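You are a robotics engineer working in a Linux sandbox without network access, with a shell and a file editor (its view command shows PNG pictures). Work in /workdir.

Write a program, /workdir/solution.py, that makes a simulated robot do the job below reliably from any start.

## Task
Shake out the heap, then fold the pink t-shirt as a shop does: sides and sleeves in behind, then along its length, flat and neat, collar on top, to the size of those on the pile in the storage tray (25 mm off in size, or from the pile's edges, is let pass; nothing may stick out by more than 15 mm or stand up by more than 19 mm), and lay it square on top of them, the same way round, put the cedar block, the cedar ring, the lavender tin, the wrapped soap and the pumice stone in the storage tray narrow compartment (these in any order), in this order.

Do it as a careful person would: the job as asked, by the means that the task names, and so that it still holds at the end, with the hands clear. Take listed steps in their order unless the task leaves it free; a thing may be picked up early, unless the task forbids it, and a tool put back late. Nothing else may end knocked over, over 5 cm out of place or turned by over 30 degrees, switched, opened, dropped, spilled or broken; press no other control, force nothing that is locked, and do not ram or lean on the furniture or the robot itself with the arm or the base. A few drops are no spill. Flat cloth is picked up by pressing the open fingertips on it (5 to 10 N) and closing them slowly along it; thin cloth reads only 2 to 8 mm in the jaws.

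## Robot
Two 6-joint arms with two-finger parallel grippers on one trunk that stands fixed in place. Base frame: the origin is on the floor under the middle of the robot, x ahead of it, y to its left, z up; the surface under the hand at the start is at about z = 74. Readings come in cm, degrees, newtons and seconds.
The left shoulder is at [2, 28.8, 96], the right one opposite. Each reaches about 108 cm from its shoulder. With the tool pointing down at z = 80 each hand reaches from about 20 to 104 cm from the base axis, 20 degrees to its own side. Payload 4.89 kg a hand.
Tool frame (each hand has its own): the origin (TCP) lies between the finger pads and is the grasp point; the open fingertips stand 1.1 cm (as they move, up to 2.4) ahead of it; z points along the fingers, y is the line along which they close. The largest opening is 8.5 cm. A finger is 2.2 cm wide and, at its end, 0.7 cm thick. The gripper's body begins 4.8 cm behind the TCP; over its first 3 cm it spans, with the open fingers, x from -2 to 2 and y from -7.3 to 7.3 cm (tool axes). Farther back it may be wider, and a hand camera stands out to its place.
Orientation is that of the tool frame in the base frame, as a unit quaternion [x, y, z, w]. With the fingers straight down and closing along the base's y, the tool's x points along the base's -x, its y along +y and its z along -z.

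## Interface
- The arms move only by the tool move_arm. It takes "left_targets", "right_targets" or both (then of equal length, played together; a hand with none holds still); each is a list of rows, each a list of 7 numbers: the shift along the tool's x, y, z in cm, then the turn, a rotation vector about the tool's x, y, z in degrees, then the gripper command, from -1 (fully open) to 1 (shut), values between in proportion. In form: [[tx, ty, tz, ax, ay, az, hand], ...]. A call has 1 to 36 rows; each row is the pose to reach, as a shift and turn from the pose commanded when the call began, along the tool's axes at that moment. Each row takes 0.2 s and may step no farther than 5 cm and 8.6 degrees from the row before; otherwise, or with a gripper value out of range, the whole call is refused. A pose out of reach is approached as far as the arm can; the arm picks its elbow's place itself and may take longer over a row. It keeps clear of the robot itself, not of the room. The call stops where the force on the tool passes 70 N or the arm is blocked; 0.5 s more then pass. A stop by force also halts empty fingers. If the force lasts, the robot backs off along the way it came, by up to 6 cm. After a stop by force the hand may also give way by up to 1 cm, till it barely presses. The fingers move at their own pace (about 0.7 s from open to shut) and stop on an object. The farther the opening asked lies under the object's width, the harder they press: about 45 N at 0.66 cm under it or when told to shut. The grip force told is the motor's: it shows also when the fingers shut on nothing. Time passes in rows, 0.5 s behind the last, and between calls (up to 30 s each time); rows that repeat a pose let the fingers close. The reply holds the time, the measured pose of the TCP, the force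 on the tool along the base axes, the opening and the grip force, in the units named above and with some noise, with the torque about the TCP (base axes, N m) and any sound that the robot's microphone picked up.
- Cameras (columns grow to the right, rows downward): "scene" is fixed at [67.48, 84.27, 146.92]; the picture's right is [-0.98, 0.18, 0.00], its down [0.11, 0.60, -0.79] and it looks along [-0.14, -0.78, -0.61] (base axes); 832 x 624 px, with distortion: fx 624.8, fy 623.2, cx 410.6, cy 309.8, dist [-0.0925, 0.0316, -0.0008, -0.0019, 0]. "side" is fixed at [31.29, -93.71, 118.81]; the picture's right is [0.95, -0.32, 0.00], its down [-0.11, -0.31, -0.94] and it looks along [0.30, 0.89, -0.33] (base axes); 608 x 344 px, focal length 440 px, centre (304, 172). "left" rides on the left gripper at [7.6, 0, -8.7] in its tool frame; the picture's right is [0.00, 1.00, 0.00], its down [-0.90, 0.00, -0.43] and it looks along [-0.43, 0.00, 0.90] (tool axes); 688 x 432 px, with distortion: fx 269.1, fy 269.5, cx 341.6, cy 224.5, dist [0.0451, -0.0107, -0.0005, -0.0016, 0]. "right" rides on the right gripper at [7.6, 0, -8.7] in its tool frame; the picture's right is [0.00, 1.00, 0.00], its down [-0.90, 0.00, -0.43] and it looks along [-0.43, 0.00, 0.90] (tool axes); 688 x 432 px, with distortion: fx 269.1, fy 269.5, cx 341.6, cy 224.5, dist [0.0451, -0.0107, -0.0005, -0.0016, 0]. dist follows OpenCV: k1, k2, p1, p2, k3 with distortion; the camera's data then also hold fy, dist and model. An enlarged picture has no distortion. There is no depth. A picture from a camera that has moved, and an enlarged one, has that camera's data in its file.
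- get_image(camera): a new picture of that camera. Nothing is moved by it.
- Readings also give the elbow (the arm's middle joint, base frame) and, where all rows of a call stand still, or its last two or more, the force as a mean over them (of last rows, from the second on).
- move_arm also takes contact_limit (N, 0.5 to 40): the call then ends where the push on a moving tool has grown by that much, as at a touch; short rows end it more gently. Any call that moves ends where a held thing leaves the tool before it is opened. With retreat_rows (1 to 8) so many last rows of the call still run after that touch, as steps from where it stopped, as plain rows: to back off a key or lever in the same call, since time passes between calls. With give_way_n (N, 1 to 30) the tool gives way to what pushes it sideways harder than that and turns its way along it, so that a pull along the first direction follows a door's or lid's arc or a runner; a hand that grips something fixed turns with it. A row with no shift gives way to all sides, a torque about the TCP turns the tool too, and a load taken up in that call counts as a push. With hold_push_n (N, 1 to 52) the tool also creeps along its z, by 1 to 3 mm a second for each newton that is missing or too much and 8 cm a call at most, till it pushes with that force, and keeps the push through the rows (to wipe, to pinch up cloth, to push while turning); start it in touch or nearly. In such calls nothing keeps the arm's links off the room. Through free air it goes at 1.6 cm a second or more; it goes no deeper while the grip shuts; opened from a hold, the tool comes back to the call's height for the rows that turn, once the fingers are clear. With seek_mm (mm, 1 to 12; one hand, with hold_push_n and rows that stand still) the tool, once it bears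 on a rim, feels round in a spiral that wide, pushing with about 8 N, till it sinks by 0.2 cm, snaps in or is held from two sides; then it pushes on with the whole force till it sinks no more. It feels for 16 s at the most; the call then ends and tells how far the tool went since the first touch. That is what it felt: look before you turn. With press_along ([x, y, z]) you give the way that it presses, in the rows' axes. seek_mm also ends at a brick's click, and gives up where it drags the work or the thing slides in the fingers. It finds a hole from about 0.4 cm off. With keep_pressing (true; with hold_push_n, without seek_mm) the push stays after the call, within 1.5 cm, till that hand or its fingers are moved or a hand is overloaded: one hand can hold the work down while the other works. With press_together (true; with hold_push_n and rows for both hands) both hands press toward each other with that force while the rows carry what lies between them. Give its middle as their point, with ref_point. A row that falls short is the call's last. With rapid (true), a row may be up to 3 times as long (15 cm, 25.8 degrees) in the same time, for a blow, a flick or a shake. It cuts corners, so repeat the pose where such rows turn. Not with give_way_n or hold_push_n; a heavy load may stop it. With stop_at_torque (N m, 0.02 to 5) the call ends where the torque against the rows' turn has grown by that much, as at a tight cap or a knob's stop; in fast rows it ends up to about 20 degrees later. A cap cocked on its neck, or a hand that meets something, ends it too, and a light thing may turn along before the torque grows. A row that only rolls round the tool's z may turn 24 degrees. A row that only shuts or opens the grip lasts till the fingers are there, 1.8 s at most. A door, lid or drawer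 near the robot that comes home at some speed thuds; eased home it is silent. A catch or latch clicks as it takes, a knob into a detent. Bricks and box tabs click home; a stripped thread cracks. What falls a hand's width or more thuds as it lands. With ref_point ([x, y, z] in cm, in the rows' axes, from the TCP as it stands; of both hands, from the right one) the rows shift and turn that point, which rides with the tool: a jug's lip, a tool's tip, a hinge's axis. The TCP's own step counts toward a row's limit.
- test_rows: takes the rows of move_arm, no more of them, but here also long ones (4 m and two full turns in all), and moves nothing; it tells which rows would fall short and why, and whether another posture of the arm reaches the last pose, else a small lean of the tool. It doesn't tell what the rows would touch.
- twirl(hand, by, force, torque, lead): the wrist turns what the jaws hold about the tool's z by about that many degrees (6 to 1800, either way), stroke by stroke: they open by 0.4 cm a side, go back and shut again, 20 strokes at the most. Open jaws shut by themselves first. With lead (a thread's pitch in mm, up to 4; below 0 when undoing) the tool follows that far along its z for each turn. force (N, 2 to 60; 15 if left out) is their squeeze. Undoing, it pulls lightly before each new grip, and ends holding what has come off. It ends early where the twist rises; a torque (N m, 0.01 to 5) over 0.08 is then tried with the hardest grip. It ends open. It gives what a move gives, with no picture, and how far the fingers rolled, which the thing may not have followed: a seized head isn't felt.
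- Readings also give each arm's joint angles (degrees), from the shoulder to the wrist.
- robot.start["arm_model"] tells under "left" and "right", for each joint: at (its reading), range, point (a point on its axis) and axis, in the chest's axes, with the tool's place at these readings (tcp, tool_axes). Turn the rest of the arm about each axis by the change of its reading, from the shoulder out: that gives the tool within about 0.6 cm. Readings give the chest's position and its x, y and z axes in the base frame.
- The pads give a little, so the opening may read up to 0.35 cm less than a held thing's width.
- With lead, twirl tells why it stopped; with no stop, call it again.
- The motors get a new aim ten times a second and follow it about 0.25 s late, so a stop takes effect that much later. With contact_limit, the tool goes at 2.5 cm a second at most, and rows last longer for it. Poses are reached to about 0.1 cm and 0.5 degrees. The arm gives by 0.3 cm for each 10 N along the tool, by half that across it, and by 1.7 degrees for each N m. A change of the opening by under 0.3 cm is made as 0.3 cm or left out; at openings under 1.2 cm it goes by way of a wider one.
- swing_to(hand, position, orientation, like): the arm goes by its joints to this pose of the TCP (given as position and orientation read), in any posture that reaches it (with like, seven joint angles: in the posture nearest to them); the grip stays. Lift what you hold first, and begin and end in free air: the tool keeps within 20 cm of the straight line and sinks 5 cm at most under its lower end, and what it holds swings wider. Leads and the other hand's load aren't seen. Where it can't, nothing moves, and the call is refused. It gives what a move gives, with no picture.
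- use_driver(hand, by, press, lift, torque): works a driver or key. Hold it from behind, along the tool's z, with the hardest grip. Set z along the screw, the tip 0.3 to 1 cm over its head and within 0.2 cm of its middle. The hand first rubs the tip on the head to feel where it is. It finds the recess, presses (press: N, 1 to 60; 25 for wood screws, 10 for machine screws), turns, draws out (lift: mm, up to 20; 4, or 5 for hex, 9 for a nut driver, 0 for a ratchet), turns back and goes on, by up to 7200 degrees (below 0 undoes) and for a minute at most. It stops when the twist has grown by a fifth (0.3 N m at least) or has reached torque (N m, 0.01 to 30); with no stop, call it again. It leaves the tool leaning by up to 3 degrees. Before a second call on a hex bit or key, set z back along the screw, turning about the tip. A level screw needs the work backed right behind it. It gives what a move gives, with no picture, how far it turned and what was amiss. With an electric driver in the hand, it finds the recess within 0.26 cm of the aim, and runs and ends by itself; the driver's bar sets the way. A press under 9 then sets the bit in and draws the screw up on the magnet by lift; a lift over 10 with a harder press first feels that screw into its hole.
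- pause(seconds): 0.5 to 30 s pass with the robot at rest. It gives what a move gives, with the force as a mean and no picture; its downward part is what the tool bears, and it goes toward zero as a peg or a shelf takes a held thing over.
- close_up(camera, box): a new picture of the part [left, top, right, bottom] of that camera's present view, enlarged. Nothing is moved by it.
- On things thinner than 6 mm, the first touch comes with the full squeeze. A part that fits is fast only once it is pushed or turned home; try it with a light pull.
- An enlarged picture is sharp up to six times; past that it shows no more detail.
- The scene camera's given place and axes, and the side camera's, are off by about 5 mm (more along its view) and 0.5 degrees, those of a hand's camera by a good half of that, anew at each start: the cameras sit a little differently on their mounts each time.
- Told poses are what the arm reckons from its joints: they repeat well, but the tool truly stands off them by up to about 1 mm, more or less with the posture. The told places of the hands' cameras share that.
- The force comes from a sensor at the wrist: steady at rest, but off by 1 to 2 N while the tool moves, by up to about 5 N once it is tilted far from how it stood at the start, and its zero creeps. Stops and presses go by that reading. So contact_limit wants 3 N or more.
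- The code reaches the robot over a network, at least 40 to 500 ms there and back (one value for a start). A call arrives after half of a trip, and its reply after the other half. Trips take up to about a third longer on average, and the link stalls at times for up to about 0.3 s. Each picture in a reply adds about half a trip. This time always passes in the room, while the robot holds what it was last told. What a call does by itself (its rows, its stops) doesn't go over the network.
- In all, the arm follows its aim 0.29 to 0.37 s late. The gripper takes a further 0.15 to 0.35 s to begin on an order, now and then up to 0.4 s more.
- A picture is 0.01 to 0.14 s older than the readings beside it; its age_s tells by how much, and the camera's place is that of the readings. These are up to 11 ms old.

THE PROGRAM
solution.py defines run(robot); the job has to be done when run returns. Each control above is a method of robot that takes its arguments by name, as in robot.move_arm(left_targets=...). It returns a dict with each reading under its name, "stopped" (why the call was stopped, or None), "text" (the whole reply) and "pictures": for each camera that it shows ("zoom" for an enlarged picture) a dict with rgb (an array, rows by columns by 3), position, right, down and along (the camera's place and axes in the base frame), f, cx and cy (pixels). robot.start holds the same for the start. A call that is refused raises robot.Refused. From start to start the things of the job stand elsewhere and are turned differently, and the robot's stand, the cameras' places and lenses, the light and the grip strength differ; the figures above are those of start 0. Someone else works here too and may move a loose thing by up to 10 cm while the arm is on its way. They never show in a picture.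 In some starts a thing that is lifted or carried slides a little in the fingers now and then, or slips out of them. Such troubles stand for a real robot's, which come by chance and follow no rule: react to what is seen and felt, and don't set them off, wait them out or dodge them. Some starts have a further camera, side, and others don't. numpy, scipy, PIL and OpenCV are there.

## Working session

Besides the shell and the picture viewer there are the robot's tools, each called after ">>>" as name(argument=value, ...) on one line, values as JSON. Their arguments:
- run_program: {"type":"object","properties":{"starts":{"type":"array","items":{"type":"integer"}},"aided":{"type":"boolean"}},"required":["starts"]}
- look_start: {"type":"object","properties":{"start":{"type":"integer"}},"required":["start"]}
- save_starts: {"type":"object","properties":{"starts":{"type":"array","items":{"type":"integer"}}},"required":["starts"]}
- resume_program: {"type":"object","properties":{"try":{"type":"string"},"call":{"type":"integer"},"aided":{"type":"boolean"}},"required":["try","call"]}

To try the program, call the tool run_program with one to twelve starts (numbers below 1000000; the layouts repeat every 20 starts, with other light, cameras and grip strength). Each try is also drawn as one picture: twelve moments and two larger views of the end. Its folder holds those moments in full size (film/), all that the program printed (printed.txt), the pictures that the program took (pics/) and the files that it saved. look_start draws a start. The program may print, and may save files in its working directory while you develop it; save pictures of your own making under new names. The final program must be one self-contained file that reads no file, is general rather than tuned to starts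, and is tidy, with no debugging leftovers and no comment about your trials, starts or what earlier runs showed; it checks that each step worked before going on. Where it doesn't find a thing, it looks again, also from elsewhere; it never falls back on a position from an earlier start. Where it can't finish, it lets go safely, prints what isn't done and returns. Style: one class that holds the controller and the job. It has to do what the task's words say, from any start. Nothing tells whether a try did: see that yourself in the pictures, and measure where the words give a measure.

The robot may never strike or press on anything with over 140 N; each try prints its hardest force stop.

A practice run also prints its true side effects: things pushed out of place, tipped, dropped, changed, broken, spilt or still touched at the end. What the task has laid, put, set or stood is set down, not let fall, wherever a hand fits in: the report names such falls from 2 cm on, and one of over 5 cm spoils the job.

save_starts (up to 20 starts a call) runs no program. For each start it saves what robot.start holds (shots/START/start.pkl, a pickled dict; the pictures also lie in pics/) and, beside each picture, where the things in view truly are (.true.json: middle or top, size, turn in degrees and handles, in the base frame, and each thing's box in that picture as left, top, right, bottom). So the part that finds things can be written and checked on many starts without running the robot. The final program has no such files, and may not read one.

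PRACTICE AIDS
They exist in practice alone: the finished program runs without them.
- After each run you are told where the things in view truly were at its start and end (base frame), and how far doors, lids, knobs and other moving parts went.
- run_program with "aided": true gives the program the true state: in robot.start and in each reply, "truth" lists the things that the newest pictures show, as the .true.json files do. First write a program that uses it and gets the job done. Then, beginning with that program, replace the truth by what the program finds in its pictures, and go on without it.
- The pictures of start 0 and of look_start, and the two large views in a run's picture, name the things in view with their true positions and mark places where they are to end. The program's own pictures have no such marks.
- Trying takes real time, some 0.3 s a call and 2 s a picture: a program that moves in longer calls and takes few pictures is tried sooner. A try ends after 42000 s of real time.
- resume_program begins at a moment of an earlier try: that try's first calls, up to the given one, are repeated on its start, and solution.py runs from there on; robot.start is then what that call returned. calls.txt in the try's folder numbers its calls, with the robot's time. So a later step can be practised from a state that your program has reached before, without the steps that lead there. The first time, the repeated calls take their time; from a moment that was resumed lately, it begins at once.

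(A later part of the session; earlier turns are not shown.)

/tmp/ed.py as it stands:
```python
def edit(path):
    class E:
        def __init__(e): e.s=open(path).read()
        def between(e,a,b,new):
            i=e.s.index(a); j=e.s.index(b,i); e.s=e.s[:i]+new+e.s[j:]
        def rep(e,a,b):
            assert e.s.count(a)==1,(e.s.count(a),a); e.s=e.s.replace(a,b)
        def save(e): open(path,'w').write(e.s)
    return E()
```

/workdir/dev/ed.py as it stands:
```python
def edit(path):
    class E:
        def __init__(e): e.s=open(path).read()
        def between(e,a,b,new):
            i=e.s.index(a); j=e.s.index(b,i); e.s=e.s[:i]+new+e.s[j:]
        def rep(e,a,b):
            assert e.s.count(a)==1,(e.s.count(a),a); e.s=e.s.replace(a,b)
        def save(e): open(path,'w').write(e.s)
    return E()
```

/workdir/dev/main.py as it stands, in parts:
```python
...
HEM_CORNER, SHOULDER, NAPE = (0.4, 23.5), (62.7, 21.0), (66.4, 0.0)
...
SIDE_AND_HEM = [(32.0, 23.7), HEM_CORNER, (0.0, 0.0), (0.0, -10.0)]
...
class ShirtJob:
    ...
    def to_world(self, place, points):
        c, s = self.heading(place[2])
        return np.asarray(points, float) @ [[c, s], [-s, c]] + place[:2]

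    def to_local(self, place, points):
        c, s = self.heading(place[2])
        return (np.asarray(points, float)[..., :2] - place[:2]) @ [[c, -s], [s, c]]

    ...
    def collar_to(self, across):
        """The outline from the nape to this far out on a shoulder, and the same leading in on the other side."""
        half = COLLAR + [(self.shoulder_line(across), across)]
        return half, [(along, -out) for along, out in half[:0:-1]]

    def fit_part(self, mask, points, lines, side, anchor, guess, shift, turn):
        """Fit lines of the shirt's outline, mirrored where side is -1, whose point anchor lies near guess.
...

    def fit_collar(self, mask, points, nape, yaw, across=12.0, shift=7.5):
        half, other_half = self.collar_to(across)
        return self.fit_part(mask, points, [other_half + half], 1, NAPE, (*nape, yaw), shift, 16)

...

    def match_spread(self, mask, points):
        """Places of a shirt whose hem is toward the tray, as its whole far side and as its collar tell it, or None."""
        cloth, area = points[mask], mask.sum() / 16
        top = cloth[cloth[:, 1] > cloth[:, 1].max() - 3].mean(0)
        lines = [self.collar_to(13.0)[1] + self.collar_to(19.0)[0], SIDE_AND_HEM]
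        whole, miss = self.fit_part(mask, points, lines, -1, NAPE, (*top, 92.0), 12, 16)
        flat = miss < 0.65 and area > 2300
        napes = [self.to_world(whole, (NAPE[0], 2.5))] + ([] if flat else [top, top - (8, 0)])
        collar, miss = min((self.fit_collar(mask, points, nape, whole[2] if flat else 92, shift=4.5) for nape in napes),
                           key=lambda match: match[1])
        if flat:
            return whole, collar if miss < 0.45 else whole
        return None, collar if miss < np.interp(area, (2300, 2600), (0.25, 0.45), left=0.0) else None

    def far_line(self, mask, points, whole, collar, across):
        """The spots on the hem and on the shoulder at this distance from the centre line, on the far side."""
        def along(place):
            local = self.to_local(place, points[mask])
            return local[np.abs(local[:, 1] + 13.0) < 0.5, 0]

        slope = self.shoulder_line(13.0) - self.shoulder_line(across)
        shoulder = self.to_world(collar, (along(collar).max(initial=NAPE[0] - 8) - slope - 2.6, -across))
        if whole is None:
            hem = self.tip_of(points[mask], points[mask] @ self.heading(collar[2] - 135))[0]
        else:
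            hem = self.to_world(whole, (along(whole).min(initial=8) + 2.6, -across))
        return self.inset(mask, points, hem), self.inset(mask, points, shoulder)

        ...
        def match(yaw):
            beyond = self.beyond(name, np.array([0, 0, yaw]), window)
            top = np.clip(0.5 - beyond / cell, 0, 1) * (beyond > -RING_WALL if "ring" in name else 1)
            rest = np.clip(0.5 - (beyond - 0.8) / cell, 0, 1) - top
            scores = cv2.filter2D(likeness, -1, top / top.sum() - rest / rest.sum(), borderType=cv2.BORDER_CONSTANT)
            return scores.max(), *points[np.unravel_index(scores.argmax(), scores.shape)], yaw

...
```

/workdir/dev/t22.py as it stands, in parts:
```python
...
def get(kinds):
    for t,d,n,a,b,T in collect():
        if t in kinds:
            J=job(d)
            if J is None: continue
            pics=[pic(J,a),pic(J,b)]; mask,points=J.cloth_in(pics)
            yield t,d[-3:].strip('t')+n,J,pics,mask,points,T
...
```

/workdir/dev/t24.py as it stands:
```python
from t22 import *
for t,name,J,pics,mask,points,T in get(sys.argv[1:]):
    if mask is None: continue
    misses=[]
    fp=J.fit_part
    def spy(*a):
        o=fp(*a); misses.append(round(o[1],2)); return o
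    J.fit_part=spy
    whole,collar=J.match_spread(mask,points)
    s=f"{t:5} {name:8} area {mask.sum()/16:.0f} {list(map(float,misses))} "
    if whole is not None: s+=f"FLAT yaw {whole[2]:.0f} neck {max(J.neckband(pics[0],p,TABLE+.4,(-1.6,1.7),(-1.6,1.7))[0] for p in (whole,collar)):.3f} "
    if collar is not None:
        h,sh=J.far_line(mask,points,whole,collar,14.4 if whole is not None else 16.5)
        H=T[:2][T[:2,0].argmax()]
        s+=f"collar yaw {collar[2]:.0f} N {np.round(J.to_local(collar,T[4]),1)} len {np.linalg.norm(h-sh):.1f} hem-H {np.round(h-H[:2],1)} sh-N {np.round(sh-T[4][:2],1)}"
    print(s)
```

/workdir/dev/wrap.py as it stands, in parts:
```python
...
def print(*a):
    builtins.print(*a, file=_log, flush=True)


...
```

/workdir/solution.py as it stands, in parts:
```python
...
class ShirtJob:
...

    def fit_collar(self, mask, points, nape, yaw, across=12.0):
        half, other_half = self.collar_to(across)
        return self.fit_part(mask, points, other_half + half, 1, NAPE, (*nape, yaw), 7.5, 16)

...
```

```bash
cd /workdir && cat > dev/t25.py <<'EOF'
from t22 import *
for t,name,J,pics,mask,points,T in get(sys.argv[1:]):
    if mask is None: continue
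    cloth=points[mask]; top=cloth[cloth[:,1]>cloth[:,1].max()-3].mean(0)
    s=f"{t:5} {name:8} area {mask.sum()/16:.0f}"
    for near,far in ((12,20),(11,18)):
        place,miss=J.fit_part(mask,points,[J.collar_to(near)[1]+J.collar_to(far)[0]],-1,NAPE,(*(top-(4,0)),93),14,12)
        s+=f" | {miss:.2f} yaw {place[2]:.0f} N {np.round(J.to_local(place,T[4]),1)}"
    print(s)
EOF
export PYTHONPATH=$PYTHONPATH:dev; python3 dev/t25.py first turn fold diag 2>&1 | sort -s -k1,1 | head -120
```

```text
diag  21#65    area 1795 | 0.71 yaw 109 N [66.  10.3] | 0.53 yaw 109 N [66.1  9.6]
diag  21#118   area 1881 | 0.46 yaw 107 N [62.9 15.6] | 0.36 yaw 109 N [63.5 14.4]
diag  22#65    area 1104 | 1.64 yaw 105 N [41.1 14.5] | 1.58 yaw 105 N [41.1 14.5]
diag  22#97    area 1736 | 0.74 yaw 127 N [32.2 39.3] | 0.60 yaw 128 N [32.7 39.4]
diag  22#120   area 1841 | 1.03 yaw 144 N [58.7 28.5] | 1.08 yaw 142 N [57.9 29.7]
diag  29#65    area 1942 | 0.48 yaw 119 N [12.4 23.6] | 0.43 yaw 119 N [12.6 24. ]
diag  29#97    area 1852 | 0.50 yaw 115 N [11.6 17.9] | 0.46 yaw 113 N [11.2 18.1]
diag  29#129   area 1823 | 0.61 yaw 125 N [24.6 32.6] | 0.50 yaw 129 N [26.4 30. ]
diag  35#65    area 1892 | 0.90 yaw 94 N [60.3 -3.6] | 0.84 yaw 95 N [60.3 -3.5]
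diag  35#105   area 1904 | 1.05 yaw 96 N [60.5 -2. ] | 0.93 yaw 94 N [61.3  1.7]
diag  35#145   area 2002 | 0.90 yaw 111 N [59.7 24.6] | 0.62 yaw 115 N [61.1 20.6]
diag  36#65    area 1754 | 0.55 yaw 120 N [63.2 14.5] | 0.50 yaw 118 N [62.8 15.6]
diag  36#103   area 2048 | 0.71 yaw 108 N [61.9 21.1] | 0.50 yaw 110 N [62.4 19.4]
diag  39#65    area 1251 | 1.38 yaw 135 N [52.6 26.7] | 1.98 yaw 109 N [42.3 26.2]
diag  41#75    area 1892 | 0.45 yaw 115 N [66.8 15.1] | 0.48 yaw 113 N [66.3 16.3]
diag  42#75    area 1983 | 0.36 yaw 112 N [62.7 14.4] | 0.56 yaw 104 N [60.2 21.1]
diag  49#75    area 1912 | 0.50 yaw 106 N [64.1 14.6] | 0.46 yaw 106 N [64.3 14.4]
diag  55#75    area 1939 | 0.62 yaw 108 N [64.2 10.9] | 0.53 yaw 107 N [63.7 11.2]
diag  56#75    area 2005 | 0.72 yaw 112 N [61.1 20.9] | 0.57 yaw 115 N [62.  18.2]
diag  59#75    area 1758 | 0.79 yaw 86 N [54.1 -0.2] | 0.78 yaw 84 N [54.  0.]
diag  61#76    area 1910 | 0.38 yaw 105 N [63.1 15.7] | 0.27 yaw 107 N [63.8 14.6]
diag  61#117   area 1904 | 0.40 yaw 103 N [62.8 15.6] | 0.35 yaw 103 N [62.7 15.3]
diag  63#75    area 1472 | 0.82 yaw 108 N [ 63.2 -11.5] | 0.67 yaw 109 N [ 62.9 -13.4]
diag  63#114   area 1409 | 0.82 yaw 111 N [66.8 -1.1] | 0.85 yaw 111 N [66.7 -0.5]
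diag  68#74    area 1564 | 0.28 yaw 113 N [66.2 -0.1] | 0.29 yaw 113 N [66.3 -0.1]
diag  68#113   area 1543 | 0.38 yaw 113 N [66.3 -0.1] | 0.36 yaw 113 N [66.2 -0.3]
diag  74#81    area 1907 | 0.51 yaw 109 N [62.7 15. ] | 0.41 yaw 110 N [63.2 14.4]
diag  75#77    area 2052 | 0.72 yaw 110 N [60.6 22.4] | 0.67 yaw 109 N [60.2 23.3]
diag  79#75    area 1769 | 0.44 yaw 106 N [61.8 15.1] | 0.37 yaw 105 N [61.8 15.3]
diag  80#69    area 2064 | 0.55 yaw 107 N [61.8 19.2] | 0.53 yaw 107 N [61.8 20.3]
diag  82#54    area 2066 | 0.50 yaw 108 N [63.4 14.8] | 0.51 yaw 105 N [62.4 16. ]
diag  85#53    area 1894 | 0.43 yaw 106 N [62.8 15.9] | 0.32 yaw 108 N [63.5 14.6]
diag  87#53    area 1887 | 0.42 yaw 107 N [62.9 15.5] | 0.37 yaw 107 N [62.8 15.5]
diag  96#54    area 2016 | 0.49 yaw 110 N [62.5 15.9] | 0.55 yaw 109 N [62.  19.6]
diag  101#54   area 1893 | 0.78 yaw 102 N [62.9 11. ] | 0.66 yaw 101 N [62.6 11.9]
diag  101#71   area 2061 | 0.33 yaw 110 N [62.2 15.5] | 0.32 yaw 109 N [62.  15.3]
diag  103#54   area 2012 | 0.58 yaw 109 N [61.9 18.4] | 0.53 yaw 109 N [61.9 18.8]
diag  109#54   area 2434 | 0.94 yaw 95 N [46.8  1.5] | 0.91 yaw 95 N [46.7  3.1]
diag  109#71   area 1961 | 0.48 yaw 126 N [38.3 38.9] | 0.45 yaw 124 N [37.5 41.2]
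diag  109#88   area 1981 | 0.42 yaw 112 N [61.5 18.1] | 0.40 yaw 111 N [61.3 19.4]
diag  113#53   area 1997 | 0.37 yaw 114 N [63.7 13.9] | 0.54 yaw 107 N [61.5 20.2]
diag  114#53   area 1849 | 0.53 yaw 105 N [61.9 14.6] | 0.50 yaw 105 N [61.8 14.6]
diag  117#54   area 2060 | 0.45 yaw 111 N [64.7 16.2] | 0.34 yaw 112 N [65.1 15.7]
first 42#102   area 2867 | 0.24 yaw 100 N [66.1 -0.2] | 0.21 yaw 101 N [66.1  0.1]
first 49#102   area 2815 | 0.18 yaw 98 N [66.5  0.3] | 0.17 yaw 98 N [66.5  0.3]
first 55#102   area 2555 | 0.21 yaw 99 N [66.8  0.7] | 0.22 yaw 99 N [66.8  0.7]
first 56#102   area 2909 | 0.32 yaw 81 N [64.7 12.7] | 0.30 yaw 80 N [64.5 13.2]
first 59#102   area 2048 | 0.31 yaw 99 N [65.6  0. ] | 0.30 yaw 100 N [65.6  0.1]
first 61#144   area 2664 | 0.33 yaw 98 N [67.1  2.6] | 0.31 yaw 99 N [67.1  1.8]
first 74#108   area 2711 | 0.23 yaw 97 N [66.2  0.2] | 0.22 yaw 98 N [66.2  0.2]
first 75#104   area 2719 | 0.14 yaw 99 N [66.1 -0.5] | 0.15 yaw 99 N [66.1 -0.5]
first 79#102   area 2887 | 0.16 yaw 97 N [66.1 -0.2] | 0.14 yaw 97 N [66.1  0. ]
first 80#92    area 2780 | 0.38 yaw 81 N [64.7 12.5] | 0.33 yaw 80 N [64.5 13.5]
first 82#77    area 2869 | 0.20 yaw 98 N [66.2  0.3] | 0.19 yaw 99 N [66.2  0.6]
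first 87#76    area 2803 | 0.40 yaw 99 N [66.6  0. ] | 0.36 yaw 100 N [66.6  0.1]
first 96#77    area 2762 | 0.18 yaw 100 N [66.   0.2] | 0.32 yaw 79 N [62.6 14.7]
first 101#94   area 2733 | 0.54 yaw 80 N [64.2 12.6] | 0.50 yaw 78 N [63.7 14.7]
first 103#77   area 2751 | 0.29 yaw 82 N [63.9 13.9] | 0.28 yaw 82 N [63.7 14.1]
first 109#111  area 2731 | 0.29 yaw 95 N [66.1 -0.3] | 0.26 yaw 96 N [66.1  0. ]
first 113#76   area 2846 | 0.13 yaw 99 N [66.5  0.2] | 0.14 yaw 99 N [66.4 -0.2]
first 114#76   area 2892 | 0.24 yaw 99 N [65.8 -0.4] | 0.23 yaw 99 N [65.9  0.1]
first 117#77   area 2690 | 0.15 yaw 101 N [66.9  0.7] | 0.27 yaw 80 N [63.2 15.7]
fold  42#128   area 2764 | 0.16 yaw 90 N [66.  -0.7] | 0.16 yaw 90 N [65.9 -0.7]
fold  56#114   area 2795 | 0.14 yaw 90 N [66.  -0.6] | 0.10 yaw 90 N [66.  -0.5]
fold  74#135   area 2499 | 0.15 yaw 86 N [66.4 -0.8] | 0.15 yaw 86 N [66.4 -0.8]
fold  75#116   area 2715 | 0.18 yaw 94 N [66.2 -0.4] | 0.19 yaw 94 N [66.2 -0.5]
fold  79#128   area 2697 | 0.13 yaw 89 N [66.2 -0.6] | 0.09 yaw 89 N [66.2 -0.5]
fold  80#101   area 2711 | 0.16 yaw 92 N [66.4 -0.6] | 0.14 yaw 93 N [66.4 -0.5]
fold  82#96    area 2651 | 0.10 yaw 89 N [66.3 -0.5] | 0.09 yaw 89 N [66.3 -0.5]
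fold  87#115   area 2439 | 0.14 yaw 85 N [66.7 -1.3] | 0.15 yaw 85 N [66.7 -1.3]
fold  96#86    area 2734 | 0.19 yaw 92 N [66.1 -0.2] | 0.19 yaw 92 N [66.1 -0.2]
fold  103#86   area 2687 | 0.17 yaw 92 N [66.4 -0.6] | 0.15 yaw 94 N [66.3 -1. ]
fold  113#85   area 2712 | 0.14 yaw 92 N [66.6 -0.5] | 0.13 yaw 92 N [66.5 -0.4]
fold  114#95   area 2630 | 0.10 yaw 87 N [65.9 -0.5] | 0.11 yaw 87 N [65.9 -0.6]
fold  117#86   area 2683 | 0.15 yaw 91 N [66.9 -0.4] | 0.12 yaw 91 N [67.  -0.4]
turn  21#78    area 1660 | 0.15 yaw 89 N [66.4  0.1] | 0.14 yaw 90 N [66.5  0.1]
turn  21#131   area 2928 | 0.15 yaw 90 N [66.4  0.3] | 0.13 yaw 90 N [66.3  0.5]
turn  21#145   area 3026 | 0.30 yaw 92 N [66.6  1.3] | 0.30 yaw 92 N [66.6  1.3]
turn  35#158   area 2685 | 0.12 yaw 89 N [65.9  0.6] | 0.10 yaw 89 N [65.9  0.7]
turn  36#116   area 2399 | 0.13 yaw 87 N [66.1  0.2] | 0.13 yaw 87 N [66.1  0.1]
turn  42#116   area 3153 | 0.24 yaw 92 N [65.9  0.8] | 0.23 yaw 92 N [65.9  0.8]
turn  49#116   area 3041 | 0.21 yaw 92 N [66.6  0.6] | 0.22 yaw 92 N [66.4 -0. ]
turn  74#122   area 2851 | 0.18 yaw 88 N [66.2  0.6] | 0.17 yaw 88 N [66.2  0.6]
turn  79#116   area 2980 | 0.16 yaw 92 N [66.1  0.1] | 0.17 yaw 93 N [66.1  0.2]
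turn  82#87    area 3054 | 0.22 yaw 90 N [66.2  0.8] | 0.21 yaw 91 N [66.2  1.1]
turn  87#86    area 2760 | 0.32 yaw 93 N [66.6  1.4] | 0.30 yaw 93 N [66.6  1.4]
turn  87#96    area 2877 | 0.18 yaw 86 N [66.6 -0.7] | 0.17 yaw 86 N [66.6 -0.7]
turn  87#106   area 2845 | 0.22 yaw 90 N [66.6  1.2] | 0.22 yaw 90 N [66.6  1. ]
turn  87#129   area 2715 | 0.27 yaw 90 N [66.6  1. ] | 0.26 yaw 91 N [66.6  1.3]
turn  114#86   area 2876 | 0.28 yaw 93 N [66.   0.6] | 0.28 yaw 93 N [66.   0.9]
```

```bash
cd /workdir && cat > /tmp/e2.py <<'EOF'
import sys; sys.path.insert(0,'dev')
from ed import edit
e=edit('dev/main.py')
e.between('    def match_spread(self','    def far_line','''    def match_spread(self, mask, points):
        """Places of a shirt whose hem is toward the tray, as its whole far side and as its collar tell it, or None."""
        cloth, area = points[mask], mask.sum() / 16
        top = cloth[cloth[:, 1] > cloth[:, 1].max() - 3].mean(0)
        line = self.collar_to(12.0)[1] + self.collar_to(19.0)[0]
        whole, miss = self.fit_part(mask, points, [line, SIDE_AND_HEM], -1, NAPE, (*top, 92.0), 12, 16)
        flat = miss < 0.65 and area > 2300
        napes = [self.to_world(whole, (NAPE[0], 2.0))] if flat else [top - (nearer, 0) for nearer in (0, 7, 14)]
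        collar, miss = min((self.fit_part(mask, points, [line], -1, NAPE, (*nape, 94.0), 4.5, 8) for nape in napes),
                           key=lambda match: match[1])
        if flat:
            return whole, collar if miss < 0.45 else whole
        return None, collar if miss < 0.45 and area > 2300 else None

''')
e.rep('def fit_collar(self, mask, points, nape, yaw, across=12.0, shift=7.5):','def fit_collar(self, mask, points, nape, yaw, across=12.0):')
e.rep('(*nape, yaw), shift, 16)','(*nape, yaw), 7.5, 16)')
e.save()
EOF
python3 /tmp/e2.py; export PYTHONPATH=$PYTHONPATH:dev; python3 dev/t24.py first turn fold diag 2>&1 | sort -s -k1,1 | grep -v "^diag.*\] $" | head -120
```

```text
first 42#102   area 2867 [0.32, 0.22] FLAT yaw 97 neck 0.012 collar yaw 100 N [66.1 -0.2] len 60.8 hem-H [-8.  2.] sh-N [14.5 -0.9]
first 49#102   area 2815 [0.34, 0.17] FLAT yaw 97 neck 0.014 collar yaw 98 N [66.5  0.2] len 59.8 hem-H [-8.2  1.8] sh-N [15.2 -2.2]
first 55#102   area 2555 [1.26, 0.21, 0.21, 0.21] collar yaw 99 N [66.9  0.7] len 57.7 hem-H [-0.2  2.6] sh-N [17.8 -2.7]
first 56#102   area 2909 [0.33, 0.23] FLAT yaw 92 neck 0.091 collar yaw 94 N [66.1  0.9] len 60.5 hem-H [-7.7  1.2] sh-N [15.5 -3. ]
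first 59#102   area 2048 [1.93, 0.31, 0.31, 0.31] 
first 61#144   area 2664 [1.13, 0.61, 0.61, 0.32] collar yaw 98 N [67.1  2.1] len 56.3 hem-H [3.4 0.6] sh-N [19.3 -3.9]
first 74#108   area 2711 [0.31, 0.22] FLAT yaw 94 neck 0.017 collar yaw 98 N [66.2  0.2] len 60.2 hem-H [-7.8  2.2] sh-N [14.9 -1.7]
first 75#104   area 2719 [0.25, 0.14] FLAT yaw 95 neck 0.099 collar yaw 99 N [66.1 -0.4] len 60.5 hem-H [-8.5  2.1] sh-N [14.4 -1.6]
first 79#102   area 2887 [0.32, 0.15] FLAT yaw 96 neck 0.010 collar yaw 97 N [66.1  0. ] len 60.1 hem-H [-8.   2.4] sh-N [14.8 -2. ]
first 80#92    area 2780 [0.26, 0.21] FLAT yaw 95 neck 0.084 collar yaw 96 N [66.3  0.4] len 60.0 hem-H [-7.5  2.2] sh-N [15.2 -2.6]
first 82#77    area 2869 [0.24, 0.19] FLAT yaw 95 neck 0.013 collar yaw 99 N [66.2  0.3] len 60.5 hem-H [-8.7  1.9] sh-N [15.  -1.4]
first 87#76    area 2803 [0.55, 0.39] FLAT yaw 97 neck 0.009 collar yaw 100 N [66.6  0.1] len 59.6 hem-H [-5.5  2. ] sh-N [14.9 -2. ]
first 96#77    area 2762 [0.33, 0.18] FLAT yaw 95 neck 0.057 collar yaw 100 N [66.   0.2] len 59.6 hem-H [-8.7  2.8] sh-N [14.9 -1. ]
first 101#94   area 2733 [0.88, 0.85, 0.49, 0.49] 
first 103#77   area 2751 [0.41, 0.14] FLAT yaw 95 neck 0.075 collar yaw 100 N [66.3 -0. ] len 60.0 hem-H [-9.   2.1] sh-N [14.8 -1.4]
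first 109#111  area 2731 [0.41, 0.28] FLAT yaw 94 neck 0.016 collar yaw 96 N [66.1 -0.3] len 59.5 hem-H [-8.2  2.3] sh-N [14.2 -2.3]
first 113#76   area 2846 [0.25, 0.13] FLAT yaw 97 neck 0.034 collar yaw 99 N [66.5  0.1] len 59.0 hem-H [-8.5  1.6] sh-N [14.9 -3.2]
first 114#76   area 2892 [0.38, 0.23] FLAT yaw 93 neck 0.017 collar yaw 99 N [65.8 -0.3] len 60.1 hem-H [-7.2  2.7] sh-N [14.5 -1.1]
first 117#77   area 2690 [0.53, 0.15] FLAT yaw 96 neck 0.044 collar yaw 101 N [66.9  0.8] len 59.6 hem-H [-4.7  0.4] sh-N [15.8 -1.6]
fold  42#128   area 2764 [0.37, 0.16] FLAT yaw 88 neck 0.013 collar yaw 90 N [66.  -0.5] len 61.0 hem-H [-7.7  2.2] sh-N [13.9 -3.5]
fold  56#114   area 2795 [0.47, 0.12] FLAT yaw 89 neck 0.011 collar yaw 90 N [66.  -0.6] len 61.0 hem-H [-7.8  2.2] sh-N [13.9 -4. ]
fold  74#135   area 2499 [0.27, 0.15] FLAT yaw 87 neck 0.013 collar yaw 86 N [66.4 -0.8] len 59.8 hem-H [-6.   2.8] sh-N [13.2 -5. ]
fold  75#116   area 2715 [0.38, 0.19] FLAT yaw 91 neck 0.014 collar yaw 94 N [66.1 -0.7] len 61.3 hem-H [-8.7  1.5] sh-N [13.9 -2.7]
fold  79#128   area 2697 [0.27, 0.11] FLAT yaw 90 neck 0.010 collar yaw 90 N [66.2 -0.7] len 60.5 hem-H [-7.3  2.8] sh-N [13.5 -4.1]
fold  80#101   area 2711 [0.25, 0.16] FLAT yaw 90 neck 0.010 collar yaw 92 N [66.4 -0.5] len 60.5 hem-H [-7.4  2.4] sh-N [14.  -3.7]
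fold  82#96    area 2651 [0.39, 0.1] FLAT yaw 88 neck 0.011 collar yaw 89 N [66.3 -0.5] len 60.3 hem-H [-6.9  2.7] sh-N [13.9 -4.2]
fold  87#115   area 2439 [0.26, 0.15] FLAT yaw 86 neck 0.008 collar yaw 84 N [66.7 -1.2] len 59.6 hem-H [-4.5  2.8] sh-N [12.6 -5.8]
fold  96#86    area 2734 [0.19, 0.19] FLAT yaw 92 neck 0.008 collar yaw 91 N [66.1 -0.3] len 59.3 hem-H [-6.9  3.3] sh-N [14.2 -3.4]
fold  103#86   area 2687 [0.22, 0.16] FLAT yaw 91 neck 0.020 collar yaw 93 N [66.3 -1. ] len 60.4 hem-H [-8.8  2.1] sh-N [13.3 -3.1]
fold  113#85   area 2712 [0.22, 0.14] FLAT yaw 92 neck 0.009 collar yaw 91 N [66.6 -0.5] len 60.0 hem-H [-8.3  2.7] sh-N [14.  -3.9]
fold  114#95   area 2630 [0.32, 0.1] FLAT yaw 88 neck 0.019 collar yaw 87 N [65.9 -0.6] len 60.5 hem-H [-6.3  2.6] sh-N [13.5 -4.2]
fold  117#86   area 2683 [0.19, 0.13] FLAT yaw 91 neck 0.012 collar yaw 91 N [67.  -0.4] len 59.8 hem-H [-7.5  2.5] sh-N [14.1 -4.6]
turn  21#78    area 1660 [2.05, 0.15, 0.15, 0.65] 
turn  21#131   area 2928 [0.94, 0.14, 0.14, 0.63] collar yaw 90 N [66.4  0.3] len 58.1 hem-H [-1.   2.3] sh-N [16.9 -4.8]
turn  21#145   area 3026 [0.75, 0.32, 0.32, 0.32] collar yaw 92 N [66.6  1.2] len 59.0 hem-H [2.8 0.8] sh-N [17.5 -4.4]
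turn  35#158   area 2685 [1.42, 0.11, 0.11, 0.61] collar yaw 90 N [65.9  0.4] len 47.5 hem-H [ 5.5 -5. ] sh-N [16.7 -4.3]
turn  36#116   area 2399 [1.76, 0.13, 0.13, 0.54] collar yaw 87 N [66.1  0.4] len 36.1 hem-H [5.3 3. ] sh-N [16.5 -5.3]
turn  42#116   area 3153 [0.25, 0.23] FLAT yaw 90 neck 0.088 collar yaw 92 N [65.9  0.8] len 60.5 hem-H [-8.   2.2] sh-N [15.2 -3. ]
turn  49#116   area 3041 [0.71, 0.22, 0.22, 0.69] collar yaw 92 N [66.6  0.7] len 59.3 hem-H [1.  1.1] sh-N [17.  -4.3]
turn  74#122   area 2851 [0.44, 0.17] FLAT yaw 86 neck 0.079 collar yaw 88 N [66.2  0.7] len 59.7 hem-H [-7.9  1.9] sh-N [14.8 -4.3]
turn  79#116   area 2980 [0.84, 0.17, 0.17, 0.67] collar yaw 93 N [66.1  0.1] len 60.0 hem-H [ 2.5 -0.3] sh-N [16.8 -3.8]
turn  82#87    area 3054 [0.32, 0.21] FLAT yaw 88 neck 0.064 collar yaw 90 N [66.2  0.8] len 60.3 hem-H [-5.8  2.4] sh-N [15.2 -3.5]
turn  87#86    area 2760 [0.76, 0.31, 0.31, 0.31] collar yaw 93 N [66.6  1.4] len 58.5 hem-H [ 1.2 -0.1] sh-N [17.8 -4.3]
turn  87#96    area 2877 [0.31, 0.18] FLAT yaw 83 neck 0.004 collar yaw 86 N [66.6 -0.7] len 59.4 hem-H [-8.   2.5] sh-N [13.5 -5.1]
turn  87#106   area 2845 [0.52, 0.22] FLAT yaw 87 neck 0.044 collar yaw 90 N [66.6  1.2] len 59.5 hem-H [-7.   1.5] sh-N [15.6 -4.1]
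turn  87#129   area 2715 [0.85, 0.26, 0.26, 0.74] collar yaw 90 N [66.6  1.3] len 56.5 hem-H [0.1 0.4] sh-N [17.6 -5.2]
turn  114#86   area 2876 [0.38, 0.27] FLAT yaw 90 neck 0.058 collar yaw 94 N [66.   0.6] len 60.8 hem-H [-5.3  1.9] sh-N [15.2 -2.5]
```

```bash
cd /workdir && for s in 103 113 117 114; do echo $s; grep -E "< (judge_pile|measure_folded|end_of)|PAT|> draw_sh" runs/018_start$s/log.txt | cut -c1-150 | head -14; done
```

```text
103
< end_of ([49.0 -8.8 92.7] 10.7) 
< end_of ([48.2 57.6 90.8] 10.8) 
< end_of ([48.9 37.7 91.5] 11.2) 
< judge_pile ({left:2.8 right:1.3} 1.8 1.8) 
> draw_shoulders ({left:2.8 right:1.3}) 
< judge_pile ({left:2.8 right:0.514} 1.6 2.0) 
> draw_shoulders ({left:2.8 right:0.514}) 
< judge_pile ({left:1.3 right:0.764} 1.6 1.8) 
   PAT
< judge_pile ({left:1.3 right:0.514} 1.6 1.2) 
113
< end_of ([44.7 -16.7 91.3] 10.9) 
< end_of ([44.3 49.9 90.6] 10.9) 
< end_of ([43.7 32.7 91.7] 12.0) 
< judge_pile ({left:3.9 right:3.7} 2.0 2.0) 
> draw_shoulders ({left:3.9 right:3.7}) 
< judge_pile ({left:0.449 right:2.9} 2.0 1.8) 
> draw_shoulders ({left:0.449 right:2.9}) 
< judge_pile ({left:0.949 right:1.7} 2.0 1.5) 
   PAT
< judge_pile ({left:0.699 right:2.2} 2.0 1.0) 
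117
< end_of ([45.5 -14.7 89.3] 10.7) 
< end_of ([45.1 51.2 90.5] 11.2) 
< end_of ([44.5 33.4 88.5] 11.5) 
< judge_pile ({left:4.1 right:3.6} 1.9 2.2) 
> draw_shoulders ({left:4.1 right:3.6}) 
< judge_pile ({left:0.364 right:1.4} 1.9 2.0) 
   PAT
< judge_pile ({left:0.614 right:1.4} 1.9 1.2) 
114
< end_of ([44.3 -6.1 86.2] 11.5) 
< end_of ([42.7 61.8 91.1] 9.4) 
< end_of ([39.5 32.7 95.7] 11.8) 
< judge_pile ({left:2.1 right:4.1} 4.4 4.8) 
   PAT
< judge_pile ({left:2.6 right:4.4} 4.7 3.8) 
```

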